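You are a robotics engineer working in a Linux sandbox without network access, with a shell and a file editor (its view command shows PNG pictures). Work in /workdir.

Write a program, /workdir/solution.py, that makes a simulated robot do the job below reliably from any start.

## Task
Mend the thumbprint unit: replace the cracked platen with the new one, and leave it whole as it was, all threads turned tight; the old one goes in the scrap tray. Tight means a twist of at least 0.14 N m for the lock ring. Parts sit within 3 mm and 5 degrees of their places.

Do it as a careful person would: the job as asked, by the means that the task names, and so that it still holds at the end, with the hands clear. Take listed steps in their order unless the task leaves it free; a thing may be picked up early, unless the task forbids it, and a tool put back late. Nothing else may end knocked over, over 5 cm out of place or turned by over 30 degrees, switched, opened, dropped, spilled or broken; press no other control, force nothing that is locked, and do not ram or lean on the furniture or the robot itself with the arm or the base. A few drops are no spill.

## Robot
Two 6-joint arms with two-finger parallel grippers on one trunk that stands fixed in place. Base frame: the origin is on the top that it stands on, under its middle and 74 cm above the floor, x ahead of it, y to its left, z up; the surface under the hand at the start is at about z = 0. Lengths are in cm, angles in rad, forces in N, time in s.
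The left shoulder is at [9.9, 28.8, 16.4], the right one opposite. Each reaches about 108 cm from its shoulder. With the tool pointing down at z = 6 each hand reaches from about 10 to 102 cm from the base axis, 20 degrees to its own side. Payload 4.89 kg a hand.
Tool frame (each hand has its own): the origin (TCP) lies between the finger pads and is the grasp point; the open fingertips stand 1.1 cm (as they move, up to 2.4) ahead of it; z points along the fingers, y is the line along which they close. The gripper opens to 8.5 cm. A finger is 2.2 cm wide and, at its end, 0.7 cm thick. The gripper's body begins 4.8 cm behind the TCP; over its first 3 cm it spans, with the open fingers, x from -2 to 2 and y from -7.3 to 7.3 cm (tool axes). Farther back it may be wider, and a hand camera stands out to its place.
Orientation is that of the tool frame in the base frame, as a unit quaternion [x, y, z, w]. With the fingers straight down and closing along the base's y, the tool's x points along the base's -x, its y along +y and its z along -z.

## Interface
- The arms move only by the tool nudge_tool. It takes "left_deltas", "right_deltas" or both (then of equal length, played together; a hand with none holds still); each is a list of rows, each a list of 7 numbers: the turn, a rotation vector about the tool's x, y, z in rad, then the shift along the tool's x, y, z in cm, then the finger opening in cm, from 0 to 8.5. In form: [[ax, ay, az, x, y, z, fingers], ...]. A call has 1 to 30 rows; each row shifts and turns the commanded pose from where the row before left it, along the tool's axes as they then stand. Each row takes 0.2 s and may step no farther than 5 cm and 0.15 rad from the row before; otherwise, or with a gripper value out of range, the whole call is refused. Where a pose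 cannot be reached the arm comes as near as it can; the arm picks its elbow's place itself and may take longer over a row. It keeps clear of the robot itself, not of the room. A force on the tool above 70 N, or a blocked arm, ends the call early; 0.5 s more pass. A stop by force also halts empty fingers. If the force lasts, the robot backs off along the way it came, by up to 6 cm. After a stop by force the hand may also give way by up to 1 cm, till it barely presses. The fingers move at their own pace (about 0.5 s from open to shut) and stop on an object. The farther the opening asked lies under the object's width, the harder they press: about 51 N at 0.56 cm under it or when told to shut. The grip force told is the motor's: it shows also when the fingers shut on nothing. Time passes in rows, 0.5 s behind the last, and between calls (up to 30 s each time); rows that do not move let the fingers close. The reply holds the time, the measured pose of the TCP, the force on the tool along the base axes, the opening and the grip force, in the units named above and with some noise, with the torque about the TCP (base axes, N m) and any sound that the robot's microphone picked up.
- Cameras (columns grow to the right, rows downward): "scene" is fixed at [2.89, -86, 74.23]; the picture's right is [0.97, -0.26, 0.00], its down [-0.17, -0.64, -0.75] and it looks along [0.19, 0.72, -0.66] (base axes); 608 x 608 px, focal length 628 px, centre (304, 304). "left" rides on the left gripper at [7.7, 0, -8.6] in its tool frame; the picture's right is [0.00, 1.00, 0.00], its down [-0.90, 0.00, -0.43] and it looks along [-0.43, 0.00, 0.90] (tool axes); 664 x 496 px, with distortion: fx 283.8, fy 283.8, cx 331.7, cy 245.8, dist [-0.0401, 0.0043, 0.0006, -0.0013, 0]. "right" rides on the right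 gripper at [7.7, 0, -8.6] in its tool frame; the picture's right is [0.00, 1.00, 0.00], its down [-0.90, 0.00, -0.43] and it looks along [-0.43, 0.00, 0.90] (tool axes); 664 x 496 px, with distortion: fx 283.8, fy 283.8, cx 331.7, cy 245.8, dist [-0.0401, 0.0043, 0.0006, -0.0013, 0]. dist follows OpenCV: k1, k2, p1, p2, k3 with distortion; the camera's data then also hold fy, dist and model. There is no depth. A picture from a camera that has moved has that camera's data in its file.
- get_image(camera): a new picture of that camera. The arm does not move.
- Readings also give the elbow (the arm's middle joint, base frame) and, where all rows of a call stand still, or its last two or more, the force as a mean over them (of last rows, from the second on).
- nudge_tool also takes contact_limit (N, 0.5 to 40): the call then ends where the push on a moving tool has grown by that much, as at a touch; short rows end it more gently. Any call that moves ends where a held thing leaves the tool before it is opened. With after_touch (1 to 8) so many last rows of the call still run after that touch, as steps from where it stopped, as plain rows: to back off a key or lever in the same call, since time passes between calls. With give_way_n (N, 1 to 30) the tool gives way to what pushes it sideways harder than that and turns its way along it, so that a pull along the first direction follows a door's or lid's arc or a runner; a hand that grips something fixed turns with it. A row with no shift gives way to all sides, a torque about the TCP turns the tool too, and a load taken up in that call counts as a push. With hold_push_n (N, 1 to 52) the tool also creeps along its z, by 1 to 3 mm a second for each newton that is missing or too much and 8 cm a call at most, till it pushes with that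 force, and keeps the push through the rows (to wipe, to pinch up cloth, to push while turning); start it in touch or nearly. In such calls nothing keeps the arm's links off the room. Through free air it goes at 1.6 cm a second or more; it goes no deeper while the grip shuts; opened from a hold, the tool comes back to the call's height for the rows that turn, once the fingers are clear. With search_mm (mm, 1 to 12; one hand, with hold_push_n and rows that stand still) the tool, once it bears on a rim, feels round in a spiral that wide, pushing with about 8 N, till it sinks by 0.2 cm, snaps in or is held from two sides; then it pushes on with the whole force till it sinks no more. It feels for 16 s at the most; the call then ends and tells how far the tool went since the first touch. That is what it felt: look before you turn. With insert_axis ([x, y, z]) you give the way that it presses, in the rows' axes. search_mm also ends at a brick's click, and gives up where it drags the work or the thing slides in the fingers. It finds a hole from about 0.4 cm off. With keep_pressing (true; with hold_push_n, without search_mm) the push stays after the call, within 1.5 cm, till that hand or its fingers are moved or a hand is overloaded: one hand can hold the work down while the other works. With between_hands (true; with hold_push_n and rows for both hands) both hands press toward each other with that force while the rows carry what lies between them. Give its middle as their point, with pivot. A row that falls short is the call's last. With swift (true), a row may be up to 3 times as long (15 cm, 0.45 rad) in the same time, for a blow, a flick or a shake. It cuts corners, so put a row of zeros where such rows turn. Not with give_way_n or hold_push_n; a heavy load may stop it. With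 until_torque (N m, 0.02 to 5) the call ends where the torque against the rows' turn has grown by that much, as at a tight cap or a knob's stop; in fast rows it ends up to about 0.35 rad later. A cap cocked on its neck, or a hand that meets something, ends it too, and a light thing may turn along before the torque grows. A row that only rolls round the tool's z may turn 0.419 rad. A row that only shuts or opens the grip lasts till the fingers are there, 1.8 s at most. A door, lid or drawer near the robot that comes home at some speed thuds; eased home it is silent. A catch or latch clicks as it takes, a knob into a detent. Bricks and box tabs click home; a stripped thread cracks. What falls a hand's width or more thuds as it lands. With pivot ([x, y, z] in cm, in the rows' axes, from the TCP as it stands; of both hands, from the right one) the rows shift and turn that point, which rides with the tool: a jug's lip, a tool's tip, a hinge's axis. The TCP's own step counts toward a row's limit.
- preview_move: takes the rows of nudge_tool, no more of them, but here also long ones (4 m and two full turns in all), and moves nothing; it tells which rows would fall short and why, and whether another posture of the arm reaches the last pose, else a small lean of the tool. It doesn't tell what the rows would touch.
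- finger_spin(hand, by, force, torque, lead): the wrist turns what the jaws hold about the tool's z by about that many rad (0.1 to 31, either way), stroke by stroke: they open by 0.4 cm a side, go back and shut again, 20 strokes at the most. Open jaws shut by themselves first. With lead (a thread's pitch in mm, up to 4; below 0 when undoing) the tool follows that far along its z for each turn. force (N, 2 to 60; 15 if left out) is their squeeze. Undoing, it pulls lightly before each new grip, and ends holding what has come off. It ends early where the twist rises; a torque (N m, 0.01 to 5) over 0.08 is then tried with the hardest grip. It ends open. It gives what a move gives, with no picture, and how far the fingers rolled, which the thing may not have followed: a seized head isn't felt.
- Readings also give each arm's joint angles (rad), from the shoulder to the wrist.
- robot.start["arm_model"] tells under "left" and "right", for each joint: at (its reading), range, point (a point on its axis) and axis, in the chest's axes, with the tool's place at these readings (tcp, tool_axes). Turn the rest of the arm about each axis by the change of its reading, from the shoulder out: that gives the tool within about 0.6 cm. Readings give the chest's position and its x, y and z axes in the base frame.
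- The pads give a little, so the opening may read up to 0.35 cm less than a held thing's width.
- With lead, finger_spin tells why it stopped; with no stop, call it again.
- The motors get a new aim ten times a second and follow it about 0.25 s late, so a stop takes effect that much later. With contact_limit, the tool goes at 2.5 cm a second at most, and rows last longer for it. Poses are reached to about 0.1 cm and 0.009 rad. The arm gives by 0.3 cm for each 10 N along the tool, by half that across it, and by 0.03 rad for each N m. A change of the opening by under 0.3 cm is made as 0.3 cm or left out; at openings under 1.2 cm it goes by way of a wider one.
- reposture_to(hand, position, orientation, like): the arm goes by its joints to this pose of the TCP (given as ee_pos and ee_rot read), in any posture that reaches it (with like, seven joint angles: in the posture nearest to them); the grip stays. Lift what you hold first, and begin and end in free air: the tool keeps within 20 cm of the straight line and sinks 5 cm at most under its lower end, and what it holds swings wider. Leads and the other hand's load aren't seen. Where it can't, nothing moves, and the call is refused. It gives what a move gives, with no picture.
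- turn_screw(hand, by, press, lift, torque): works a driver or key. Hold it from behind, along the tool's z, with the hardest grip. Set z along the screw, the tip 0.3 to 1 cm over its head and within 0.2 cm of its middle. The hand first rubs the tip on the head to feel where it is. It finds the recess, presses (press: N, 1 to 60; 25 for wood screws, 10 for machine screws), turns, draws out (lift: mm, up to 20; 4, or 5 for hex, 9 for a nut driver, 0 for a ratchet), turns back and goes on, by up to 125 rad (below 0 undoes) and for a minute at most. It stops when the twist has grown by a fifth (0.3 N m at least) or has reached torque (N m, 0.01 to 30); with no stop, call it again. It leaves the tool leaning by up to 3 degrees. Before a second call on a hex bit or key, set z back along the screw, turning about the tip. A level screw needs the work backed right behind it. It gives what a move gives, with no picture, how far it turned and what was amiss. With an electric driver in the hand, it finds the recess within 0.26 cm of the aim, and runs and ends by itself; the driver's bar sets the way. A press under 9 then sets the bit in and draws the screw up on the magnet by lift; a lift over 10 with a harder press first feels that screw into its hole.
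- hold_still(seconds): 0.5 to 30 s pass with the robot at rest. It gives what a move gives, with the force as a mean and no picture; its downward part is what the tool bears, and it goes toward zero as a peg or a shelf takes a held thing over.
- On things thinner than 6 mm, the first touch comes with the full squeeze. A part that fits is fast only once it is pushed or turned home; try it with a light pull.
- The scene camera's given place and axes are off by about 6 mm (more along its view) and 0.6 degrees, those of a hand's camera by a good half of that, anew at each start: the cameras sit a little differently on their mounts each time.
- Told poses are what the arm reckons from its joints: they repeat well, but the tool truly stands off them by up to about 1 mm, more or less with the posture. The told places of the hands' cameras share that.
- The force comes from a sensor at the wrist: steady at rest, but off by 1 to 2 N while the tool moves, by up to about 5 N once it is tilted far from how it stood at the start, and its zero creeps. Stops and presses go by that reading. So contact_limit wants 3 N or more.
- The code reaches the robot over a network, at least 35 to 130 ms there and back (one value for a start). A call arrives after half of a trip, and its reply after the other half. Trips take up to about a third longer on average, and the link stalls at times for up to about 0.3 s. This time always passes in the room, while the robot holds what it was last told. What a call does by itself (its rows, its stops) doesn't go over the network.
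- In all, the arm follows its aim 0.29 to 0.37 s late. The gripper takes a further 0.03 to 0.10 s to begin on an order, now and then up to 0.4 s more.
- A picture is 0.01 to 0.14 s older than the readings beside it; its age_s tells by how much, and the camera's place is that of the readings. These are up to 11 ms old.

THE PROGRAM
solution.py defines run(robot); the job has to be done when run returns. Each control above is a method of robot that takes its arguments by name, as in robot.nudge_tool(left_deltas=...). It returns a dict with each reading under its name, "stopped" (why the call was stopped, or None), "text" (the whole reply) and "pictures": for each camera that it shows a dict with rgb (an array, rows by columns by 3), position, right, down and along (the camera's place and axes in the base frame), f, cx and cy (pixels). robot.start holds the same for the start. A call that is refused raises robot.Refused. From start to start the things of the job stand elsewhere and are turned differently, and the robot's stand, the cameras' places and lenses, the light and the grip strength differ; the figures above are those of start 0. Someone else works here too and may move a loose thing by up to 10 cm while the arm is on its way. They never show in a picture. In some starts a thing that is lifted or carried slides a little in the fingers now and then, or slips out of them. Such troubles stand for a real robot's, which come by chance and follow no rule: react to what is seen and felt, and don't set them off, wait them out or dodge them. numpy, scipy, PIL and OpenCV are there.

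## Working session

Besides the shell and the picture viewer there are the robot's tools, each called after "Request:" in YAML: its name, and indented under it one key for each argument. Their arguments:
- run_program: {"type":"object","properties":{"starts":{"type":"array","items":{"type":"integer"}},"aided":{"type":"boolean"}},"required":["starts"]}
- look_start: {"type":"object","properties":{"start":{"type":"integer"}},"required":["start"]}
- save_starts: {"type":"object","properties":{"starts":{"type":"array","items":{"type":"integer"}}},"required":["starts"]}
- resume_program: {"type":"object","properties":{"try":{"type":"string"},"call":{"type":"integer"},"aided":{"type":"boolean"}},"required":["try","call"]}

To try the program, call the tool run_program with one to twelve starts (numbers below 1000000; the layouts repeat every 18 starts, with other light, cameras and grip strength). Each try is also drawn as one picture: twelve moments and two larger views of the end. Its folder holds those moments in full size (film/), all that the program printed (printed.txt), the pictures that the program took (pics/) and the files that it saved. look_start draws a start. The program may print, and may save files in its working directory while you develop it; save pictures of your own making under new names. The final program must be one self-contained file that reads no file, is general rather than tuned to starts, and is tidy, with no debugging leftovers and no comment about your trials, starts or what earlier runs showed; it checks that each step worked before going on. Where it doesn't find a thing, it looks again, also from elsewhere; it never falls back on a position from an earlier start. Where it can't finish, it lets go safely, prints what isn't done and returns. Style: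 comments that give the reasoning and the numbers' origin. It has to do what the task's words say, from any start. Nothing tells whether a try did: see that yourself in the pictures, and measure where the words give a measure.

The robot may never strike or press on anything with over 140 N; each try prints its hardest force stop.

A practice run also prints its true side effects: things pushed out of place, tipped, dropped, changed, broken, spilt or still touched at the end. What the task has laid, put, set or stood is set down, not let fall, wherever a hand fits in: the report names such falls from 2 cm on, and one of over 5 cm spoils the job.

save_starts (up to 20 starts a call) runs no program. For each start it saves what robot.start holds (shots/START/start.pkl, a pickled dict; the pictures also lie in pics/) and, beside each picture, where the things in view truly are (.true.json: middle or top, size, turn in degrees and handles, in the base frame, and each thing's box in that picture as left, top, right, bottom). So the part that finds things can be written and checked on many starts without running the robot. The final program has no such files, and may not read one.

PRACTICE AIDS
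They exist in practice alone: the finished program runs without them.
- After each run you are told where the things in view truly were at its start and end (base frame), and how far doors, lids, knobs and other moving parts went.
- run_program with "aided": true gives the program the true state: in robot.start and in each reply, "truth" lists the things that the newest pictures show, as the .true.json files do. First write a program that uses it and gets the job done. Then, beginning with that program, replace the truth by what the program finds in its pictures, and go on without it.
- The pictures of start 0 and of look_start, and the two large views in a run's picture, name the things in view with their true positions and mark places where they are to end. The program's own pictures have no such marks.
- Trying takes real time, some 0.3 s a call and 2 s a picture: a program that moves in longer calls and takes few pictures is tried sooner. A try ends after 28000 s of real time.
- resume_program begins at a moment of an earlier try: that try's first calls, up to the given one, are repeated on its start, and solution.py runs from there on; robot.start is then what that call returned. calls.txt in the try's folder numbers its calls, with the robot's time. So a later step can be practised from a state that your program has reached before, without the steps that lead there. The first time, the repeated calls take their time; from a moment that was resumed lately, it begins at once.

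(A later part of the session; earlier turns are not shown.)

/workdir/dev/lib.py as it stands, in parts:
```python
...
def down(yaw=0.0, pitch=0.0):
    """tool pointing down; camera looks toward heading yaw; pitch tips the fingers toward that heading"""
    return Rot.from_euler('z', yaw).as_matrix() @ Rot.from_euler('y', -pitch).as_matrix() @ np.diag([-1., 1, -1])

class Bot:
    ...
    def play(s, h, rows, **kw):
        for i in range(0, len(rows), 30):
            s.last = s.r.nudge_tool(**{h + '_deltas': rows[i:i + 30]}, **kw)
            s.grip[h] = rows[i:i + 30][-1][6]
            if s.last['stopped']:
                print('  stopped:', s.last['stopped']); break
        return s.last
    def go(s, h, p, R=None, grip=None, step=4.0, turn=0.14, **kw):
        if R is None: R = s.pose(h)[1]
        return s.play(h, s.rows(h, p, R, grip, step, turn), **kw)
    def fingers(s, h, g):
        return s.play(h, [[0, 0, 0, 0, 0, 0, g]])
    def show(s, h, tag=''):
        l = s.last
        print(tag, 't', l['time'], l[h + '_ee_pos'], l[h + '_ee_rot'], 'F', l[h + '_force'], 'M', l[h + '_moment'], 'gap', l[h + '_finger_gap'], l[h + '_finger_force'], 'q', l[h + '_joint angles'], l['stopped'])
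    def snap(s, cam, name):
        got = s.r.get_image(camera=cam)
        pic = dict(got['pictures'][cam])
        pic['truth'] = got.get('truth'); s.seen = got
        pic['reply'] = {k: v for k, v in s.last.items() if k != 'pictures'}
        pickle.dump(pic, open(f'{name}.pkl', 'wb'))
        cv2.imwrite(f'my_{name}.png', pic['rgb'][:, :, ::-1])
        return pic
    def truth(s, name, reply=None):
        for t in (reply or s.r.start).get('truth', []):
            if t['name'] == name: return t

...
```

Request:
run_program:
  starts: [0]
  aided: true

```text
start 0: the program ran to its end; ended at 31 s after 27 calls; force stops 0; side effects: none; picture: runs/004_start0/film.png
truly, at the start (base frame, cm): thumbprint unit middle [15.6, 0.4, 3.2], turned -126.0 degrees; platen middle [24.9, -15.1, 1.6], turned -26.0 degrees; finger guide middle [15.6, 0.4, 6.9], turned -126.0 degrees; cracked platen middle [15.6, 0.4, 7.1], turned -126.0 degrees; scrap tray top [22.0, 29.0, 0.4], turned -90.0 degrees; leaflet middle [50.8, -33.1, 13.3], turned -89.0 degrees
truly, at the end (base frame, cm): thumbprint unit middle [15.6, 0.4, 3.2], turned -126.0 degrees; platen middle [24.9, -15.1, 1.6], turned -26.0 degrees; lock ring middle [15.6, 0.4, 7.0], turned -126.0 degrees; finger guide middle [15.6, 0.4, 6.9], turned -126.0 degrees; cracked platen middle [15.6, 0.4, 7.1], turned -126.0 degrees; scrap tray top [22.0, 29.0, 0.4], turned -90.0 degrees; leaflet middle [50.8, -33.1, 13.3], turned -89.0 degrees
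-3.316]
chest position: [-0.0, 0.01, 16.39]
chest axes: [[1.0, -0.0001, 0.0], [0.0001, 1.0, 0.0], [0.0, 0.0, 1.0]]
dict_keys(['stopped', 'text', 'time', 'left_ee_pos', 'left_ee_rot', 'left_force', 'left_moment', 'left_finger_gap', 'left_finger_force', 'left_joint angles', 'left_elbow', 'right_ee_pos', 'right_ee_rot', 'right_force', 'right_moment', 'right_finger_gap', 'right_finger_force', 'right_joint angles', 'right_elbow', "right joints allow a turn about the tool's z of", 'chest position', 'chest axes', 'truth', 'pictures']) dict_keys([])
 t 3.3 [41.91, -21.98, 21.91] [0.001, 0.997, -0.001, 0.082] F [-0.8, -1.3, 0.8] M [0.18, -0.09, 0.01] gap 8.52 0.1 q [0.199, -0.274, 0.0, 2.187, 2.072, 1.606, 0.197] None
 t 4.6 [42.13, -32.97, 21.86] [0.0, 0.996, 0.003, 0.088] F [-0.6, 0.1, 0.0] M [-0.03, -0.06, -0.04] gap 8.52 0.1 q [-0.145, -0.414, 0.0, 2.279, 2.039, 1.539, -0.143] None
 t 6.2 [42.15, -44.02, 21.98] [-0.001, 0.996, -0.002, 0.088] F [-0.7, 0.4, 0.1] M [-0.07, -0.07, -0.04] gap 8.52 0.1 q [-0.492, -0.454, 0.0, 2.292, 1.995, 1.491, -0.489] None
taken dict_keys(['stopped', 'text', 'taken', 'truth', 'pictures'])
 t 11.5 [15.43, 0.41, 16.19] [0.71, -0.705, -0.004, -0.004] F [-0.6, -1.0, 0.1] M [0.16, -0.09, -0.01] gap 8.52 0.1 q [1.035, -0.084, 0.0, 2.145, 2.07, 1.564, -0.543] None
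 t 12.4 [15.63, 0.39, 13.05] [-0.706, 0.708, 0.001, -0.004] F [-0.4, -0.4, 1.3] M [0.07, -0.06, -0.01] gap 8.52 0.0 q [1.031, -0.03, 0.0, 2.182, 2.145, 1.567, -0.534] None
 t 13.8 [15.64, 0.35, 14.97] [0.697, -0.695, -0.122, -0.124] F [-0.5, -0.6, 0.2] M [0.05, -0.09, -0.04] gap 8.52 0.0 q [0.908, -0.202, 0.0, 2.403, 2.484, 1.36, -0.637] None
 t 14.7 [15.57, 0.4, 11.97] [0.697, -0.695, -0.122, -0.124] F [0.3, -0.2, 0.4] M [-0.02, 0.02, 0.0] gap 8.52 0.0 q [0.911, -0.133, 0.0, 2.449, 2.597, 1.361, -0.634] None
 t 16.9 [15.61, 0.41, 15.11] [0.937, -0.304, -0.166, -0.056] F [0.3, -0.5, 0.6] M [0.05, -0.01, 0.02] gap 8.52 0.0 q [0.826, -0.115, 0.0, 2.232, 2.079, 1.22, -1.696] None
 t 17.8 [15.61, 0.36, 11.91] [0.936, -0.305, -0.166, -0.051] F [1.0, -0.2, 1.4] M [-0.02, 0.06, 0.06] gap 8.52 0.1 q [0.827, -0.058, 0.0, 2.276, 2.171, 1.223, -1.695] None
 t 21.0 [15.56, 0.51, 14.03] [-0.43, 0.851, 0.136, 0.27] F [-0.4, 0.1, -1.2] M [0.01, -0.12, -0.11] gap 8.52 0.0 q [1.087, -0.105, 0.0, 2.571, 3.074, 1.658, 0.124] None
 t 21.9 [15.63, 0.33, 11.01] [-0.434, 0.85, 0.134, 0.266] F [-0.6, -0.1, 0.1] M [-0.04, -0.08, -0.09] gap 8.52 0.0 q [1.08, -0.003, 0.0, 2.606, 3.204, 1.651, 0.11] None
```

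```bash
cd /workdir; ls runs/004_start0 runs/004_start0/pics; cat runs/004_start0/calls.txt | cut -c1-200 | head -40; cat > dev/mont.py <<'EOF'
import sys, cv2, numpy as np
# usage: mont.py out cols scale [crop x0,y0,x1,y1|-] files...
out, cols, sc, crop = sys.argv[1], int(sys.argv[2]), float(sys.argv[3]), sys.argv[4]
ims = []
for f in sys.argv[5:]:
    im = cv2.imread(f)
    if crop != '-':
        x0, y0, x1, y1 = map(int, crop.split(',')); im = im[y0:y1, x0:x1]
    im = cv2.resize(im, None, fx=sc, fy=sc, interpolation=cv2.INTER_CUBIC if sc > 1 else cv2.INTER_AREA)
    cv2.putText(im, '/'.join(f.split('/')[-2:])[-40:], (4, 14), 0, 0.45, (0, 255, 255), 1)
    ims.append(im)
h = max(i.shape[0] for i in ims); w = max(i.shape[1] for i in ims)
rows = -(-len(ims) // cols)
M = np.zeros((rows * h, cols * w, 3), np.uint8)
for k, im in enumerate(ims):
    M[k // cols * h:k // cols * h + im.shape[0], k % cols * w:k % cols * w + im.shape[1]] = im
cv2.imwrite(out, M)
EOF
python3 - <<'EOF'
import cv2, numpy as np
ims=[cv2.resize(cv2.imread(f'/workdir/runs/004_start0/my_leaf{i}.png')[::-1,::-1],None,fx=2,fy=2,interpolation=cv2.INTER_CUBIC) for i in (0,2)]
cv2.imwrite('/tmp/a.png',np.vstack(ims))
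EOF
python3 dev/mont.py /tmp/b.png 2 1.4 - runs/004_start0/my_unit*.png runs/004_start0/my_plat*.png
```

```text
runs/004_start0:
calls.txt
film
film.png
leaf0.pkl
leaf1.pkl
leaf2.pkl
my_leaf0.png
my_leaf1.png
my_leaf2.png
my_plat0.png
my_plat1.png
my_unit0.png
my_unit1.png
my_unit2.png
my_unit3.png
pics
plat0.pkl
plat1.pkl
printed.txt
solution.py
unit0.pkl
unit1.pkl
unit2.pkl
unit3.pkl

runs/004_start0/pics:
000_left.json
000_left.png
000_right.json
000_right.png
000_scene.json
000_scene.png
003_right.json
003_right.png
005_right.json
005_right.png
008_right.json
008_right.png
013_right.json
013_right.png
016_right.json
016_right.png
020_right.json
020_right.png
024_right.json
024_right.png
029_right.json
029_right.png
031_right.json
031_right.png
1 1.7 s nudge_tool
2 3.3 s nudge_tool
3 3.3 s get_image
4 4.6 s nudge_tool
5 4.8 s get_image
6 6.2 s nudge_tool
7 6.2 s get_image
8 8.4 s nudge_tool
9 11.5 s nudge_tool
10 12.4 s nudge_tool
11 12.4 s get_image
12 13.8 s nudge_tool
13 14.7 s nudge_tool
14 14.8 s get_image
15 16.9 s nudge_tool
16 17.8 s nudge_tool
17 17.9 s get_image
18 21.0 s nudge_tool
19 21.9 s nudge_tool
20 22.0 s get_image
21 23.7 s nudge_tool
22 26.1 s nudge_tool
23 27.6 s nudge_tool
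24 27.6 s get_image
25 29.4 s nudge_tool
26 29.5 s get_image
27 31.4 s nudge_tool
```

View /tmp/a.png

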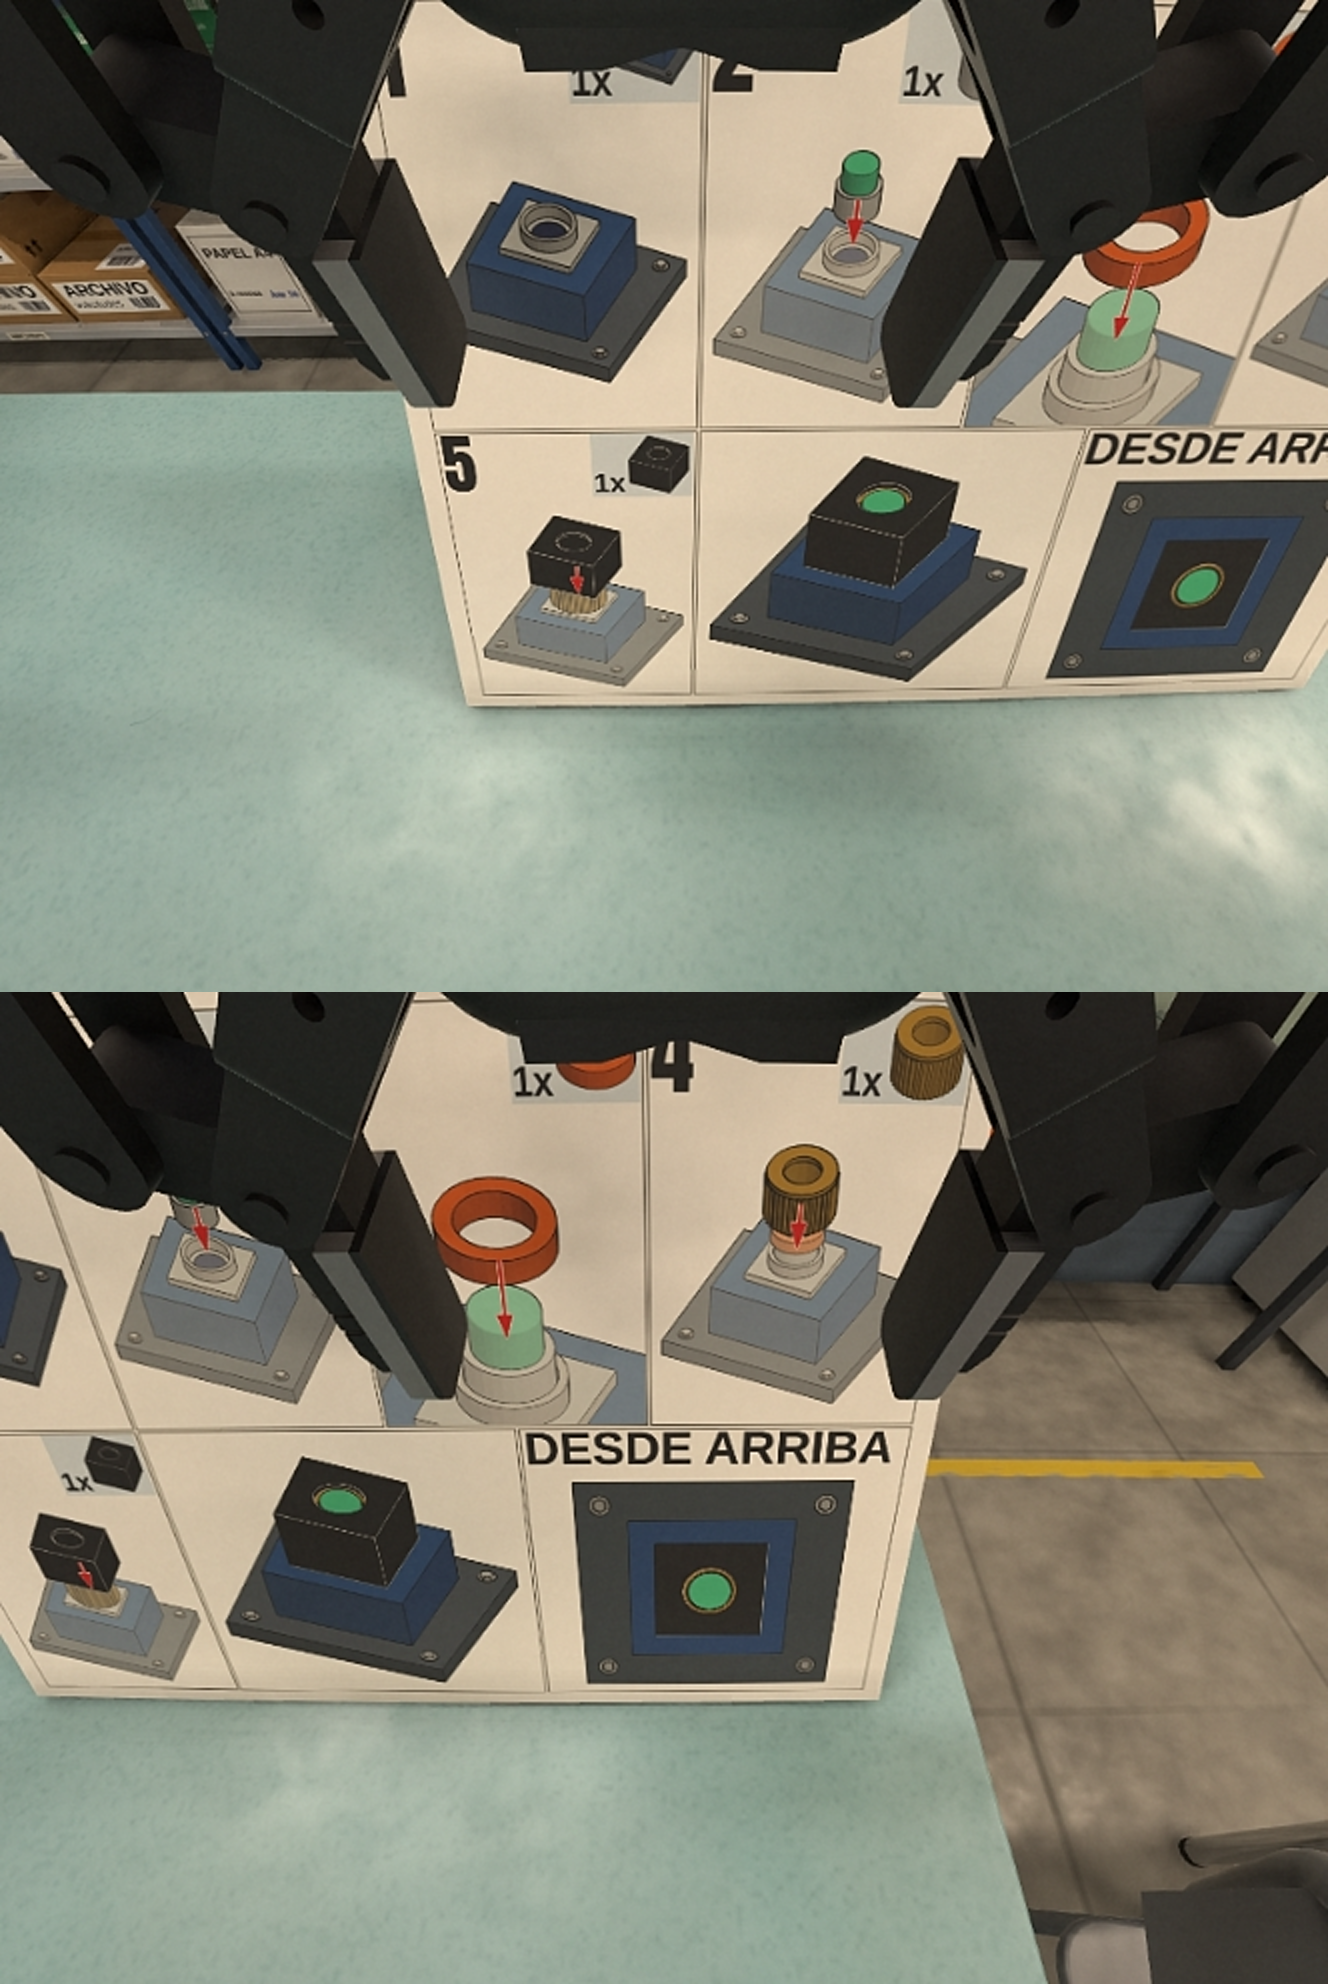

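View /tmp/b.png

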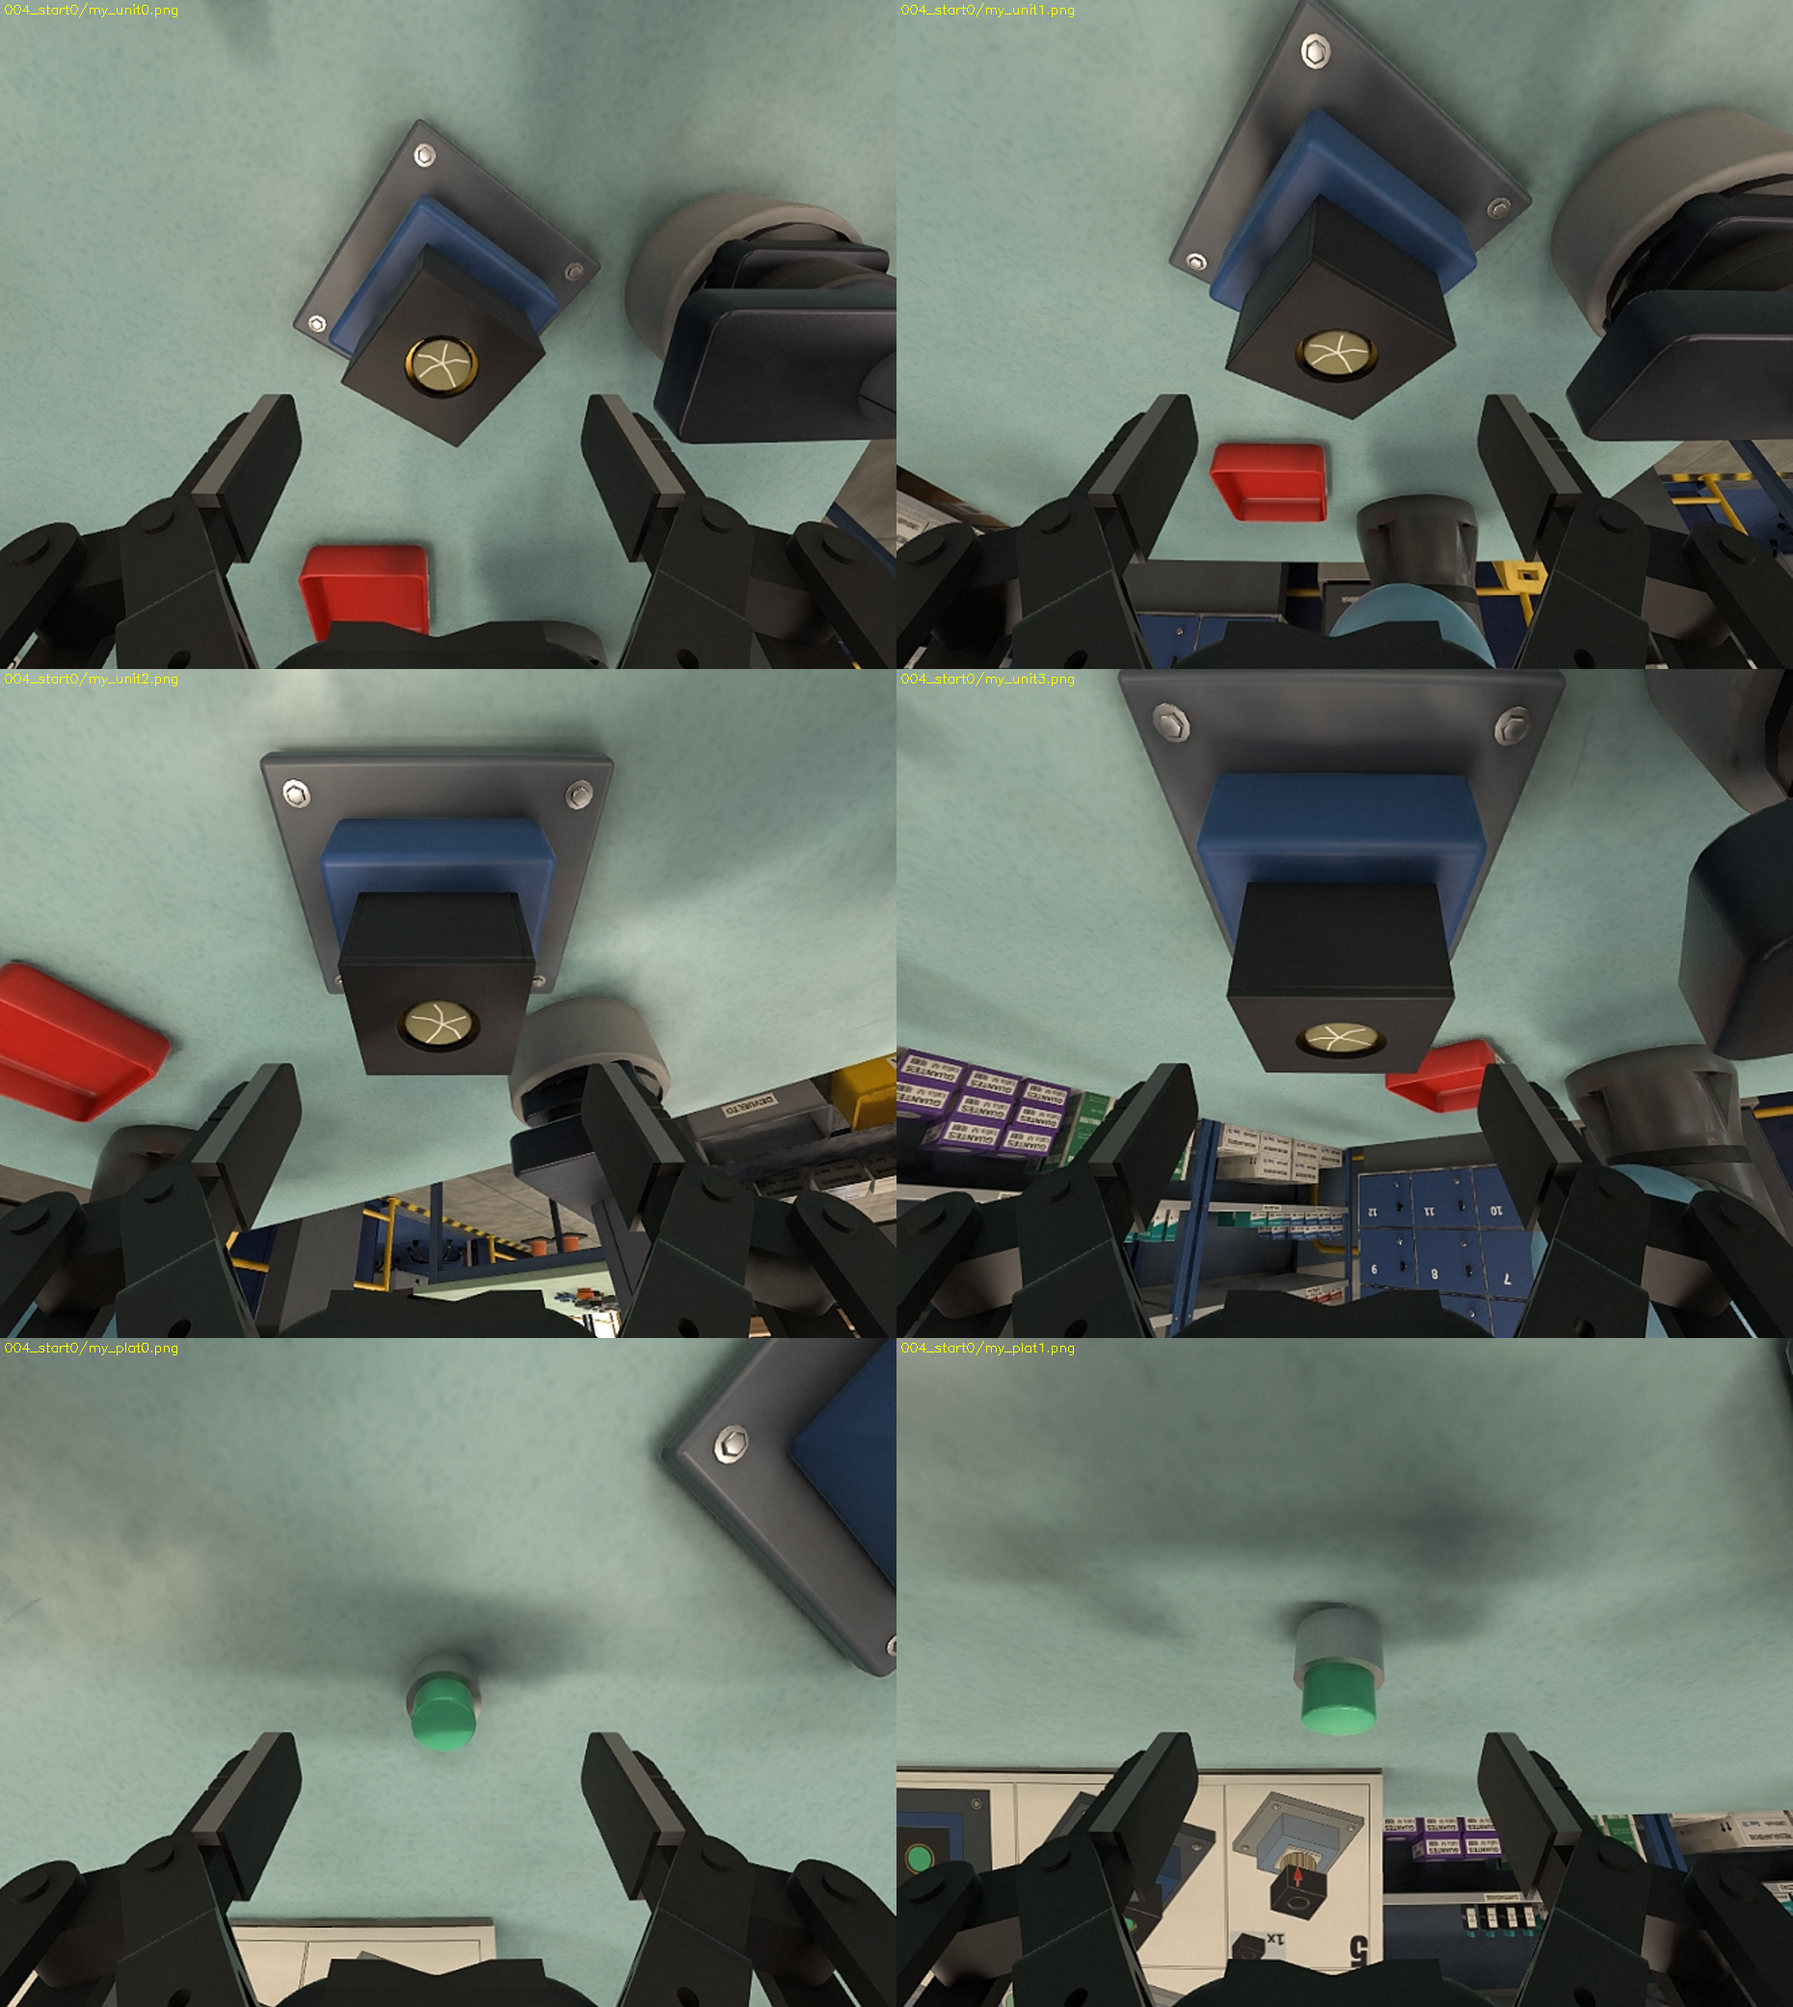

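```bash
cd /workdir; cat > dev/geo.py <<'EOF'
import numpy as np, cv2, pickle
def K(p): return np.array([[p['f'],0,p['cx']],[0,p.get('fy',p['f']),p['cy']],[0,0,1.]])
def axes(p): return np.array([p['right'],p['down'],p['along']],float)
def ray(p,uv):
    uv=np.array(uv,float).reshape(-1,1,2)
    n=cv2.undistortPoints(uv,K(p),np.array(p.get('dist',np.zeros(5)),float)).reshape(-1,2)
    d=np.c_[n,np.ones(len(n))]@axes(p); return d/np.linalg.norm(d,axis=1)[:,None]
def onz(p,uv,z):
    d=ray(p,uv); return p['position']+d*((z-p['position'][2])/d[:,2])[:,None]
def proj(p,P):
    c=(np.array(P,float).reshape(-1,3)-p['position'])@axes(p).T
    return cv2.projectPoints(c,np.zeros(3),np.zeros(3),K(p),np.array(p.get('dist',np.zeros(5)),float))[0].reshape(-1,2)
def tri(obs):
    A=np.zeros((3,3));b=np.zeros(3)
    for p,uv in obs:
        d=ray(p,uv)[0];M=np.eye(3)-np.outer(d,d);A+=M;b+=M@p['position']
    X=np.linalg.solve(A,b)
    return X.round(2),[np.round(proj(p,X)[0]-uv,1) for p,uv in obs]
def load(f): return pickle.load(open(f,'rb'))
def scene(i): return load(f'/workdir/shots/{i}/start.pkl')['pictures']['scene']
EOF
python3 - <<'EOF'
import sys; sys.path.insert(0,'/workdir/dev')
from geo import *
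import itertools
# overlay a trial model of the mast on several scene pictures
ims=[]
for i in (0,3,5,7,9,10,14,16,12):
    p=scene(i); im=p['rgb'][:,:,::-1].copy()
    c=proj(p,[0,0,10])[0]; S=4
    x0,y0=int(c[0]-75),int(c[1]-85)
    im=cv2.copyMakeBorder(im,100,100,100,100,0)[y0+100:y0+250,x0+100:x0+250]
    im=cv2.resize(im,None,fx=S,fy=S,interpolation=cv2.INTER_CUBIC)
    def P(X): 
        u=proj(p,X); return ((u-[x0,y0]+.0)*S).astype(np.int32)
    a=np.linspace(0,6.3,40)
    for z in (0,4): cv2.polylines(im,[P(np.c_[5*np.cos(a),5*np.sin(a),a*0+z])],True,(0,255,255),1)
    for z in (12,): cv2.polylines(im,[P([[7,2.5,z],[7,-2.5,z],[-7,-2.5,z],[-7,2.5,z]])],True,(0,0,255),1)
    cv2.polylines(im,[P([[0,0,0],[0,0,40]])],False,(0,255,0),1)
    ims.append(im)
cv2.imwrite('/tmp/a.png',np.vstack([np.hstack(ims[k:k+3]) for k in (0,3,6)]))
EOF
```

```text
(no output)
```

View /tmp/a.png

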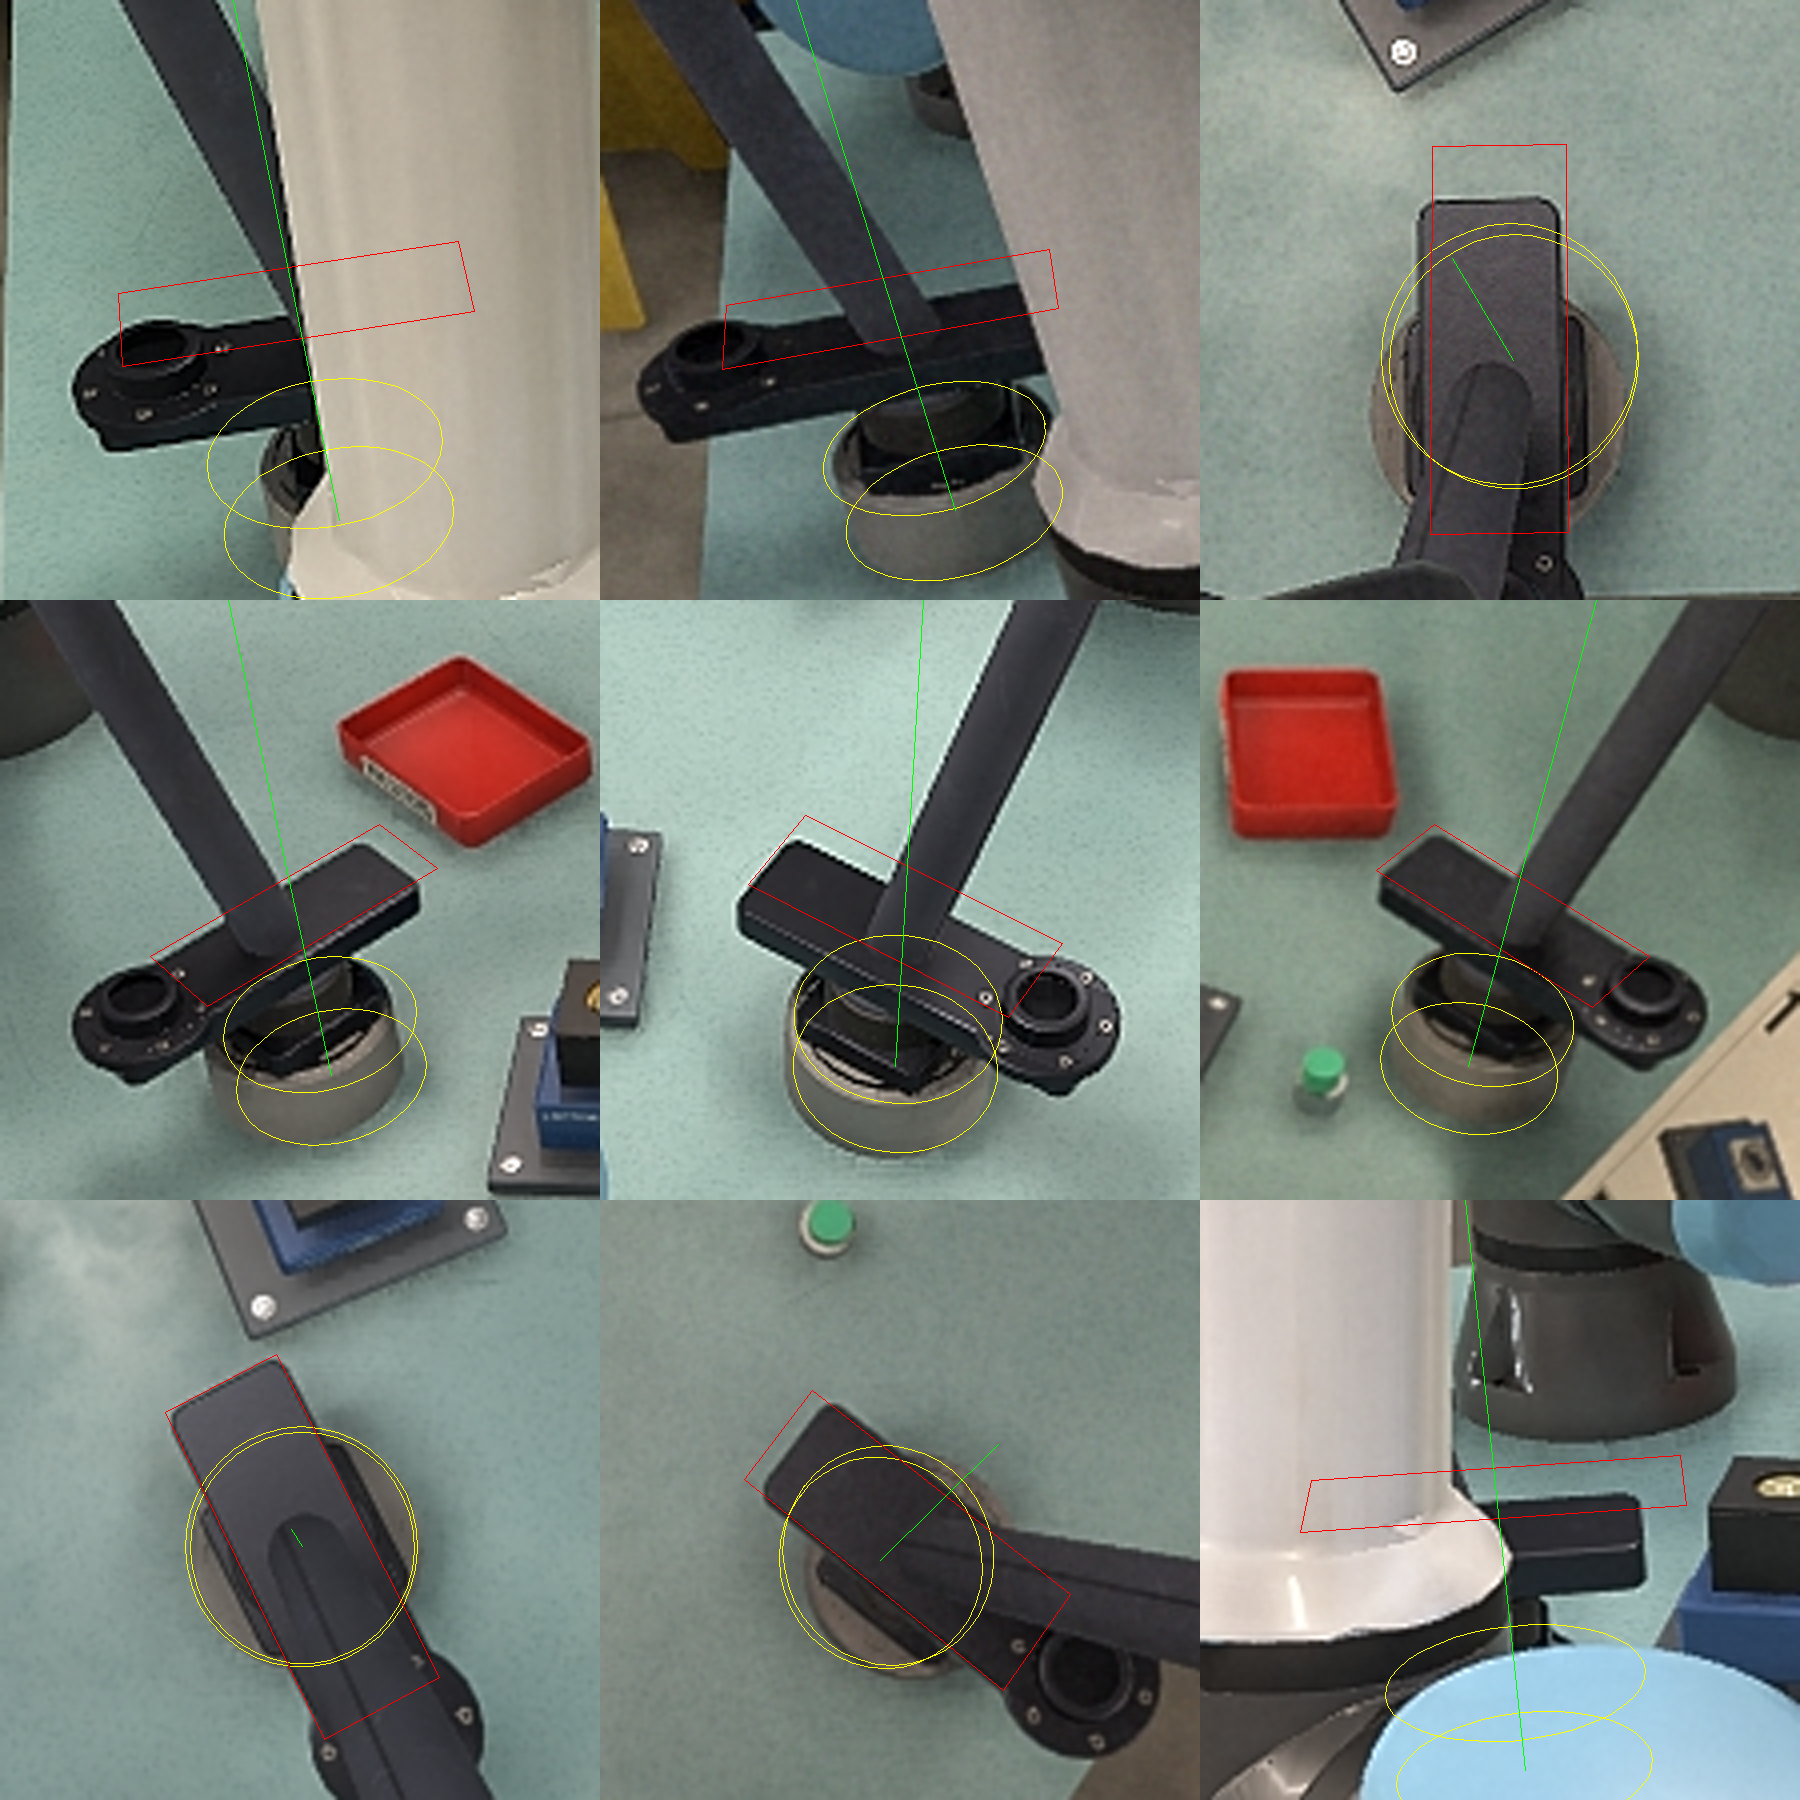

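```bash
cd /workdir; cat > dev/e2.py <<'EOF'
def run(robot):
    b = Bot(robot)
    h = 'right'
    t = b.truth('finger guide'); u = np.array(t['centre']); yaw = (t['yaw'] - 10) % 90 + 10
    R = down(np.radians(yaw))
    b.go(h, [35, -20, 35], down(0))
    # fingertip reach at several openings
    b.go(h, [24, -22, 12], R)
    for g in (8.5, 5.5, 4.4, 3.0, 0):
        b.go(h, [24, -22, 3.2], R, grip=g); b.fingers(h, g)
        b.go(h, [24, -22, 0.0], R, step=0.2, contact_limit=4); b.show(h, f'touch {g}')
    b.go(h, [24, -22, 15], R, grip=8.5)
    b.go(h, [u[0], u[1], 15], R); b.go(h, [u[0], u[1], 13], R); b.snap(h, 'guide0')
    b.go(h, [u[0], u[1], 8.3], R, step=1); b.go(h, [u[0], u[1], 8.3], R); b.show(h); b.snap(h, 'guide1')
    b.fingers(h, 5.0); b.show(h, 'grip'); b.snap(h, 'guide2')
    for k in range(8):
        b.play(h, [[0, 0, 0, 0, 0, -0.1, 5.0]]); b.show(h, 'lift')
    b.go(h, [u[0], u[1], 15], R, step=1); b.show(h); b.snap(h, 'guide3')
    b.go(h, [24, -22, 15], R); b.go(h, [24, -22, 4.2], R)
    b.go(h, [24, -22, 2.5], R, step=0.2, contact_limit=4); b.show(h, 'down')
    b.fingers(h, 7.5); b.go(h, [24, -22, 9], R); b.snap(h, 'guide4')
    b.go(h, [24, -22, 15], R, grip=8.5)
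    b.go(h, [u[0], u[1], 13], R); b.snap(h, 'ring0')
    print(b.seen['truth'])
    b.go(h, [u[0], u[1], 10], down(np.radians(yaw), 0.6)); b.snap(h, 'ring1')
    b.go(h, [u[0], u[1], 13], R)
    b.go(h, [u[0], u[1], 8.6], R, step=1, grip=6); b.go(h, [u[0], u[1], 8.6], R); b.snap(h, 'ring2')
    for k in range(6):
        b.last = robot.finger_spin(hand=h, by=-3.0, force=30, lead=-2.0); print(b.last['text']); b.show(h, 'spin')
        b.snap(h, f'spin{k}')
        print([t for t in b.seen['truth'] if 'ring' in t['name']])
        if b.last[h + '_finger_force'] > 5: break
EOF
cat dev/lib.py dev/e2.py > solution.py
```

```text
(no output)
```

Request:
run_program:
  starts: [1]
  aided: true

```text
start 1: the program ran to its end; ended at 220 s after 63 calls; force stops 0; side effects: none; picture: runs/005_start1/film.png
truly, at the start (base frame, cm): thumbprint unit middle [24.0, -4.5, 3.2], turned -31.0 degrees; platen middle [35.2, -17.4, 1.6], turned -25.0 degrees; finger guide middle [24.0, -4.5, 6.9], turned -31.0 degrees; cracked platen middle [24.0, -4.5, 7.1], turned -31.0 degrees; scrap tray top [27.0, 19.0, 0.4], turned -90.0 degrees; leaflet middle [49.1, -36.3, 13.3], turned -89.0 degrees; scrap tray middle [27.0, 19.0, 1.4], turned -90.0 degrees
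truly, at the end (base frame, cm): thumbprint unit middle [23.7, -4.7, 3.2], turned -31.0 degrees; platen middle [35.2, -17.4, 1.6], turned -25.0 degrees; platen seal middle [23.7, -4.7, 7.7], turned -31.0 degrees; lock ring middle [23.7, -4.7, 7.4], turned -80.0 degrees; finger guide middle [24.0, -22.0, 1.9], turned -31.0 degrees; cracked platen middle [23.7, -4.7, 7.1], turned -31.0 degrees; scrap tray middle [27.0, 19.0, 1.4], turned -90.0 degrees; leaflet middle [49.1, -36.3, 13.3], turned -89.0 degrees
2
strokes: 3
spin t 170.0 [23.77, -4.62, 8.88] [0.959, -0.282, 0.006, 0.009] F [-0.1, -0.3, 0.1] M [0.06, -0.04, 0.01] gap 6.66 0.0 q [0.81, 0.0, 0.0, 2.286, 2.276, 1.59, -1.759] None
[{'name': 'lock ring', 'centre': [23.8, -4.7, 7.3], 'size': [4.4, 4.4, 2.8], 'yaw': -63.0, 'tilt': 0, 'foot_top_z': [5.9, 8.7]}]
time: 200.4
left_ee_pos: [53.12, 18.27, 27.72]
left_ee_rot: [0.0, 1.0, -0.001, 0.002]
left_force: [-0.1, 0.2, 0.1]
left_mean force: [-0.08, 0.11, -0.26]
left_moment: [-0.03, -0.01, -0.01]
left_finger_gap: 8.51
left_finger_force: 0.0
left_joint angles: [0.209, 0.056, 0.0, 1.693, 1.752, 1.571, 0.209]
left_elbow: [8.2, 40.78, 58.8]
right_ee_pos: [23.74, -4.66, 8.93]
right_ee_rot: [0.937, -0.349, 0.009, 0.01]
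right_force: [0.0, -0.5, 0.6]
right_mean force: [0.14, -0.52, 0.56]
right_moment: [0.07, -0.03, 0.0]
right_finger_gap: 6.66
right_finger_force: 0.0
right_joint angles: [0.812, -0.002, 0.0, 2.285, 2.272, 1.593, -1.616]
right_elbow: [5.52, -41.59, 58.89]
chest position: [0.02, 0.0, 16.39]
chest axes: [[1.0, 0.0, 0.0], [0.0, 1.0, 0.0], [0.0, 0.0, 1.0]]
fingers rolled: -3.002
strokes: 3
spin t 200.4 [23.74, -4.66, 8.93] [0.937, -0.349, 0.009, 0.01] F [0.0, -0.5, 0.6] M [0.07, -0.03, 0.0] gap 6.66 0.0 q [0.812, -0.002, 0.0, 2.285, 2.272, 1.593, -1.616] None
[{'name': 'lock ring', 'centre': [23.8, -4.7, 7.4], 'size': [4.4, 4.4, 2.8], 'yaw': 109.0, 'tilt': 0, 'foot_top_z': [5.9, 8.8]}]
time: 220.2
left_ee_pos: [53.12, 18.27, 27.72]
left_ee_rot: [0.0, 1.0, -0.001, 0.002]
left_force: [-0.3, 0.1, -0.5]
left_mean force: [-0.24, 0.15, -0.28]
left_moment: [-0.01, -0.05, -0.02]
left_finger_gap: 8.51
left_finger_force: 0.0
left_joint angles: [0.209, 0.056, 0.0, 1.693, 1.752, 1.571, 0.209]
left_elbow: [8.2, 40.78, 58.8]
right_ee_pos: [23.67, -4.71, 9.05]
right_ee_rot: [0.995, 0.099, 0.003, 0.002]
right_force: [0.3, -0.4, 0.2]
right_mean force: [0.26, -0.47, 0.23]
right_moment: [0.06, 0.02, 0.0]
right_finger_gap: 6.66
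right_finger_force: 0.1
right_joint angles: [0.801, -0.014, 0.0, 2.3, 2.288, 1.576, -2.539]
right_elbow: [5.1, -41.92, 58.9]
chest position: [0.02, 0.0, 16.39]
chest axes: [[1.0, 0.0, 0.0], [0.0, 1.0, 0.0], [0.0, 0.0, 1.0]]
fingers rolled: -3.002
strokes: 2
spin t 220.2 [23.67, -4.71, 9.05] [0.995, 0.099, 0.003, 0.002] F [0.3, -0.4, 0.2] M [0.06, 0.02, 0.0] gap 6.66 0.1 q [0.801, -0.014, 0.0, 2.3, 2.288, 1.576, -2.539] None
[{'name': 'lock ring', 'centre': [23.7, -4.7, 7.4], 'size': [4.4, 4.4, 2.8], 'yaw': -80.0, 'tilt': 0, 'foot_top_z': [6.0, 8.9]}]
```

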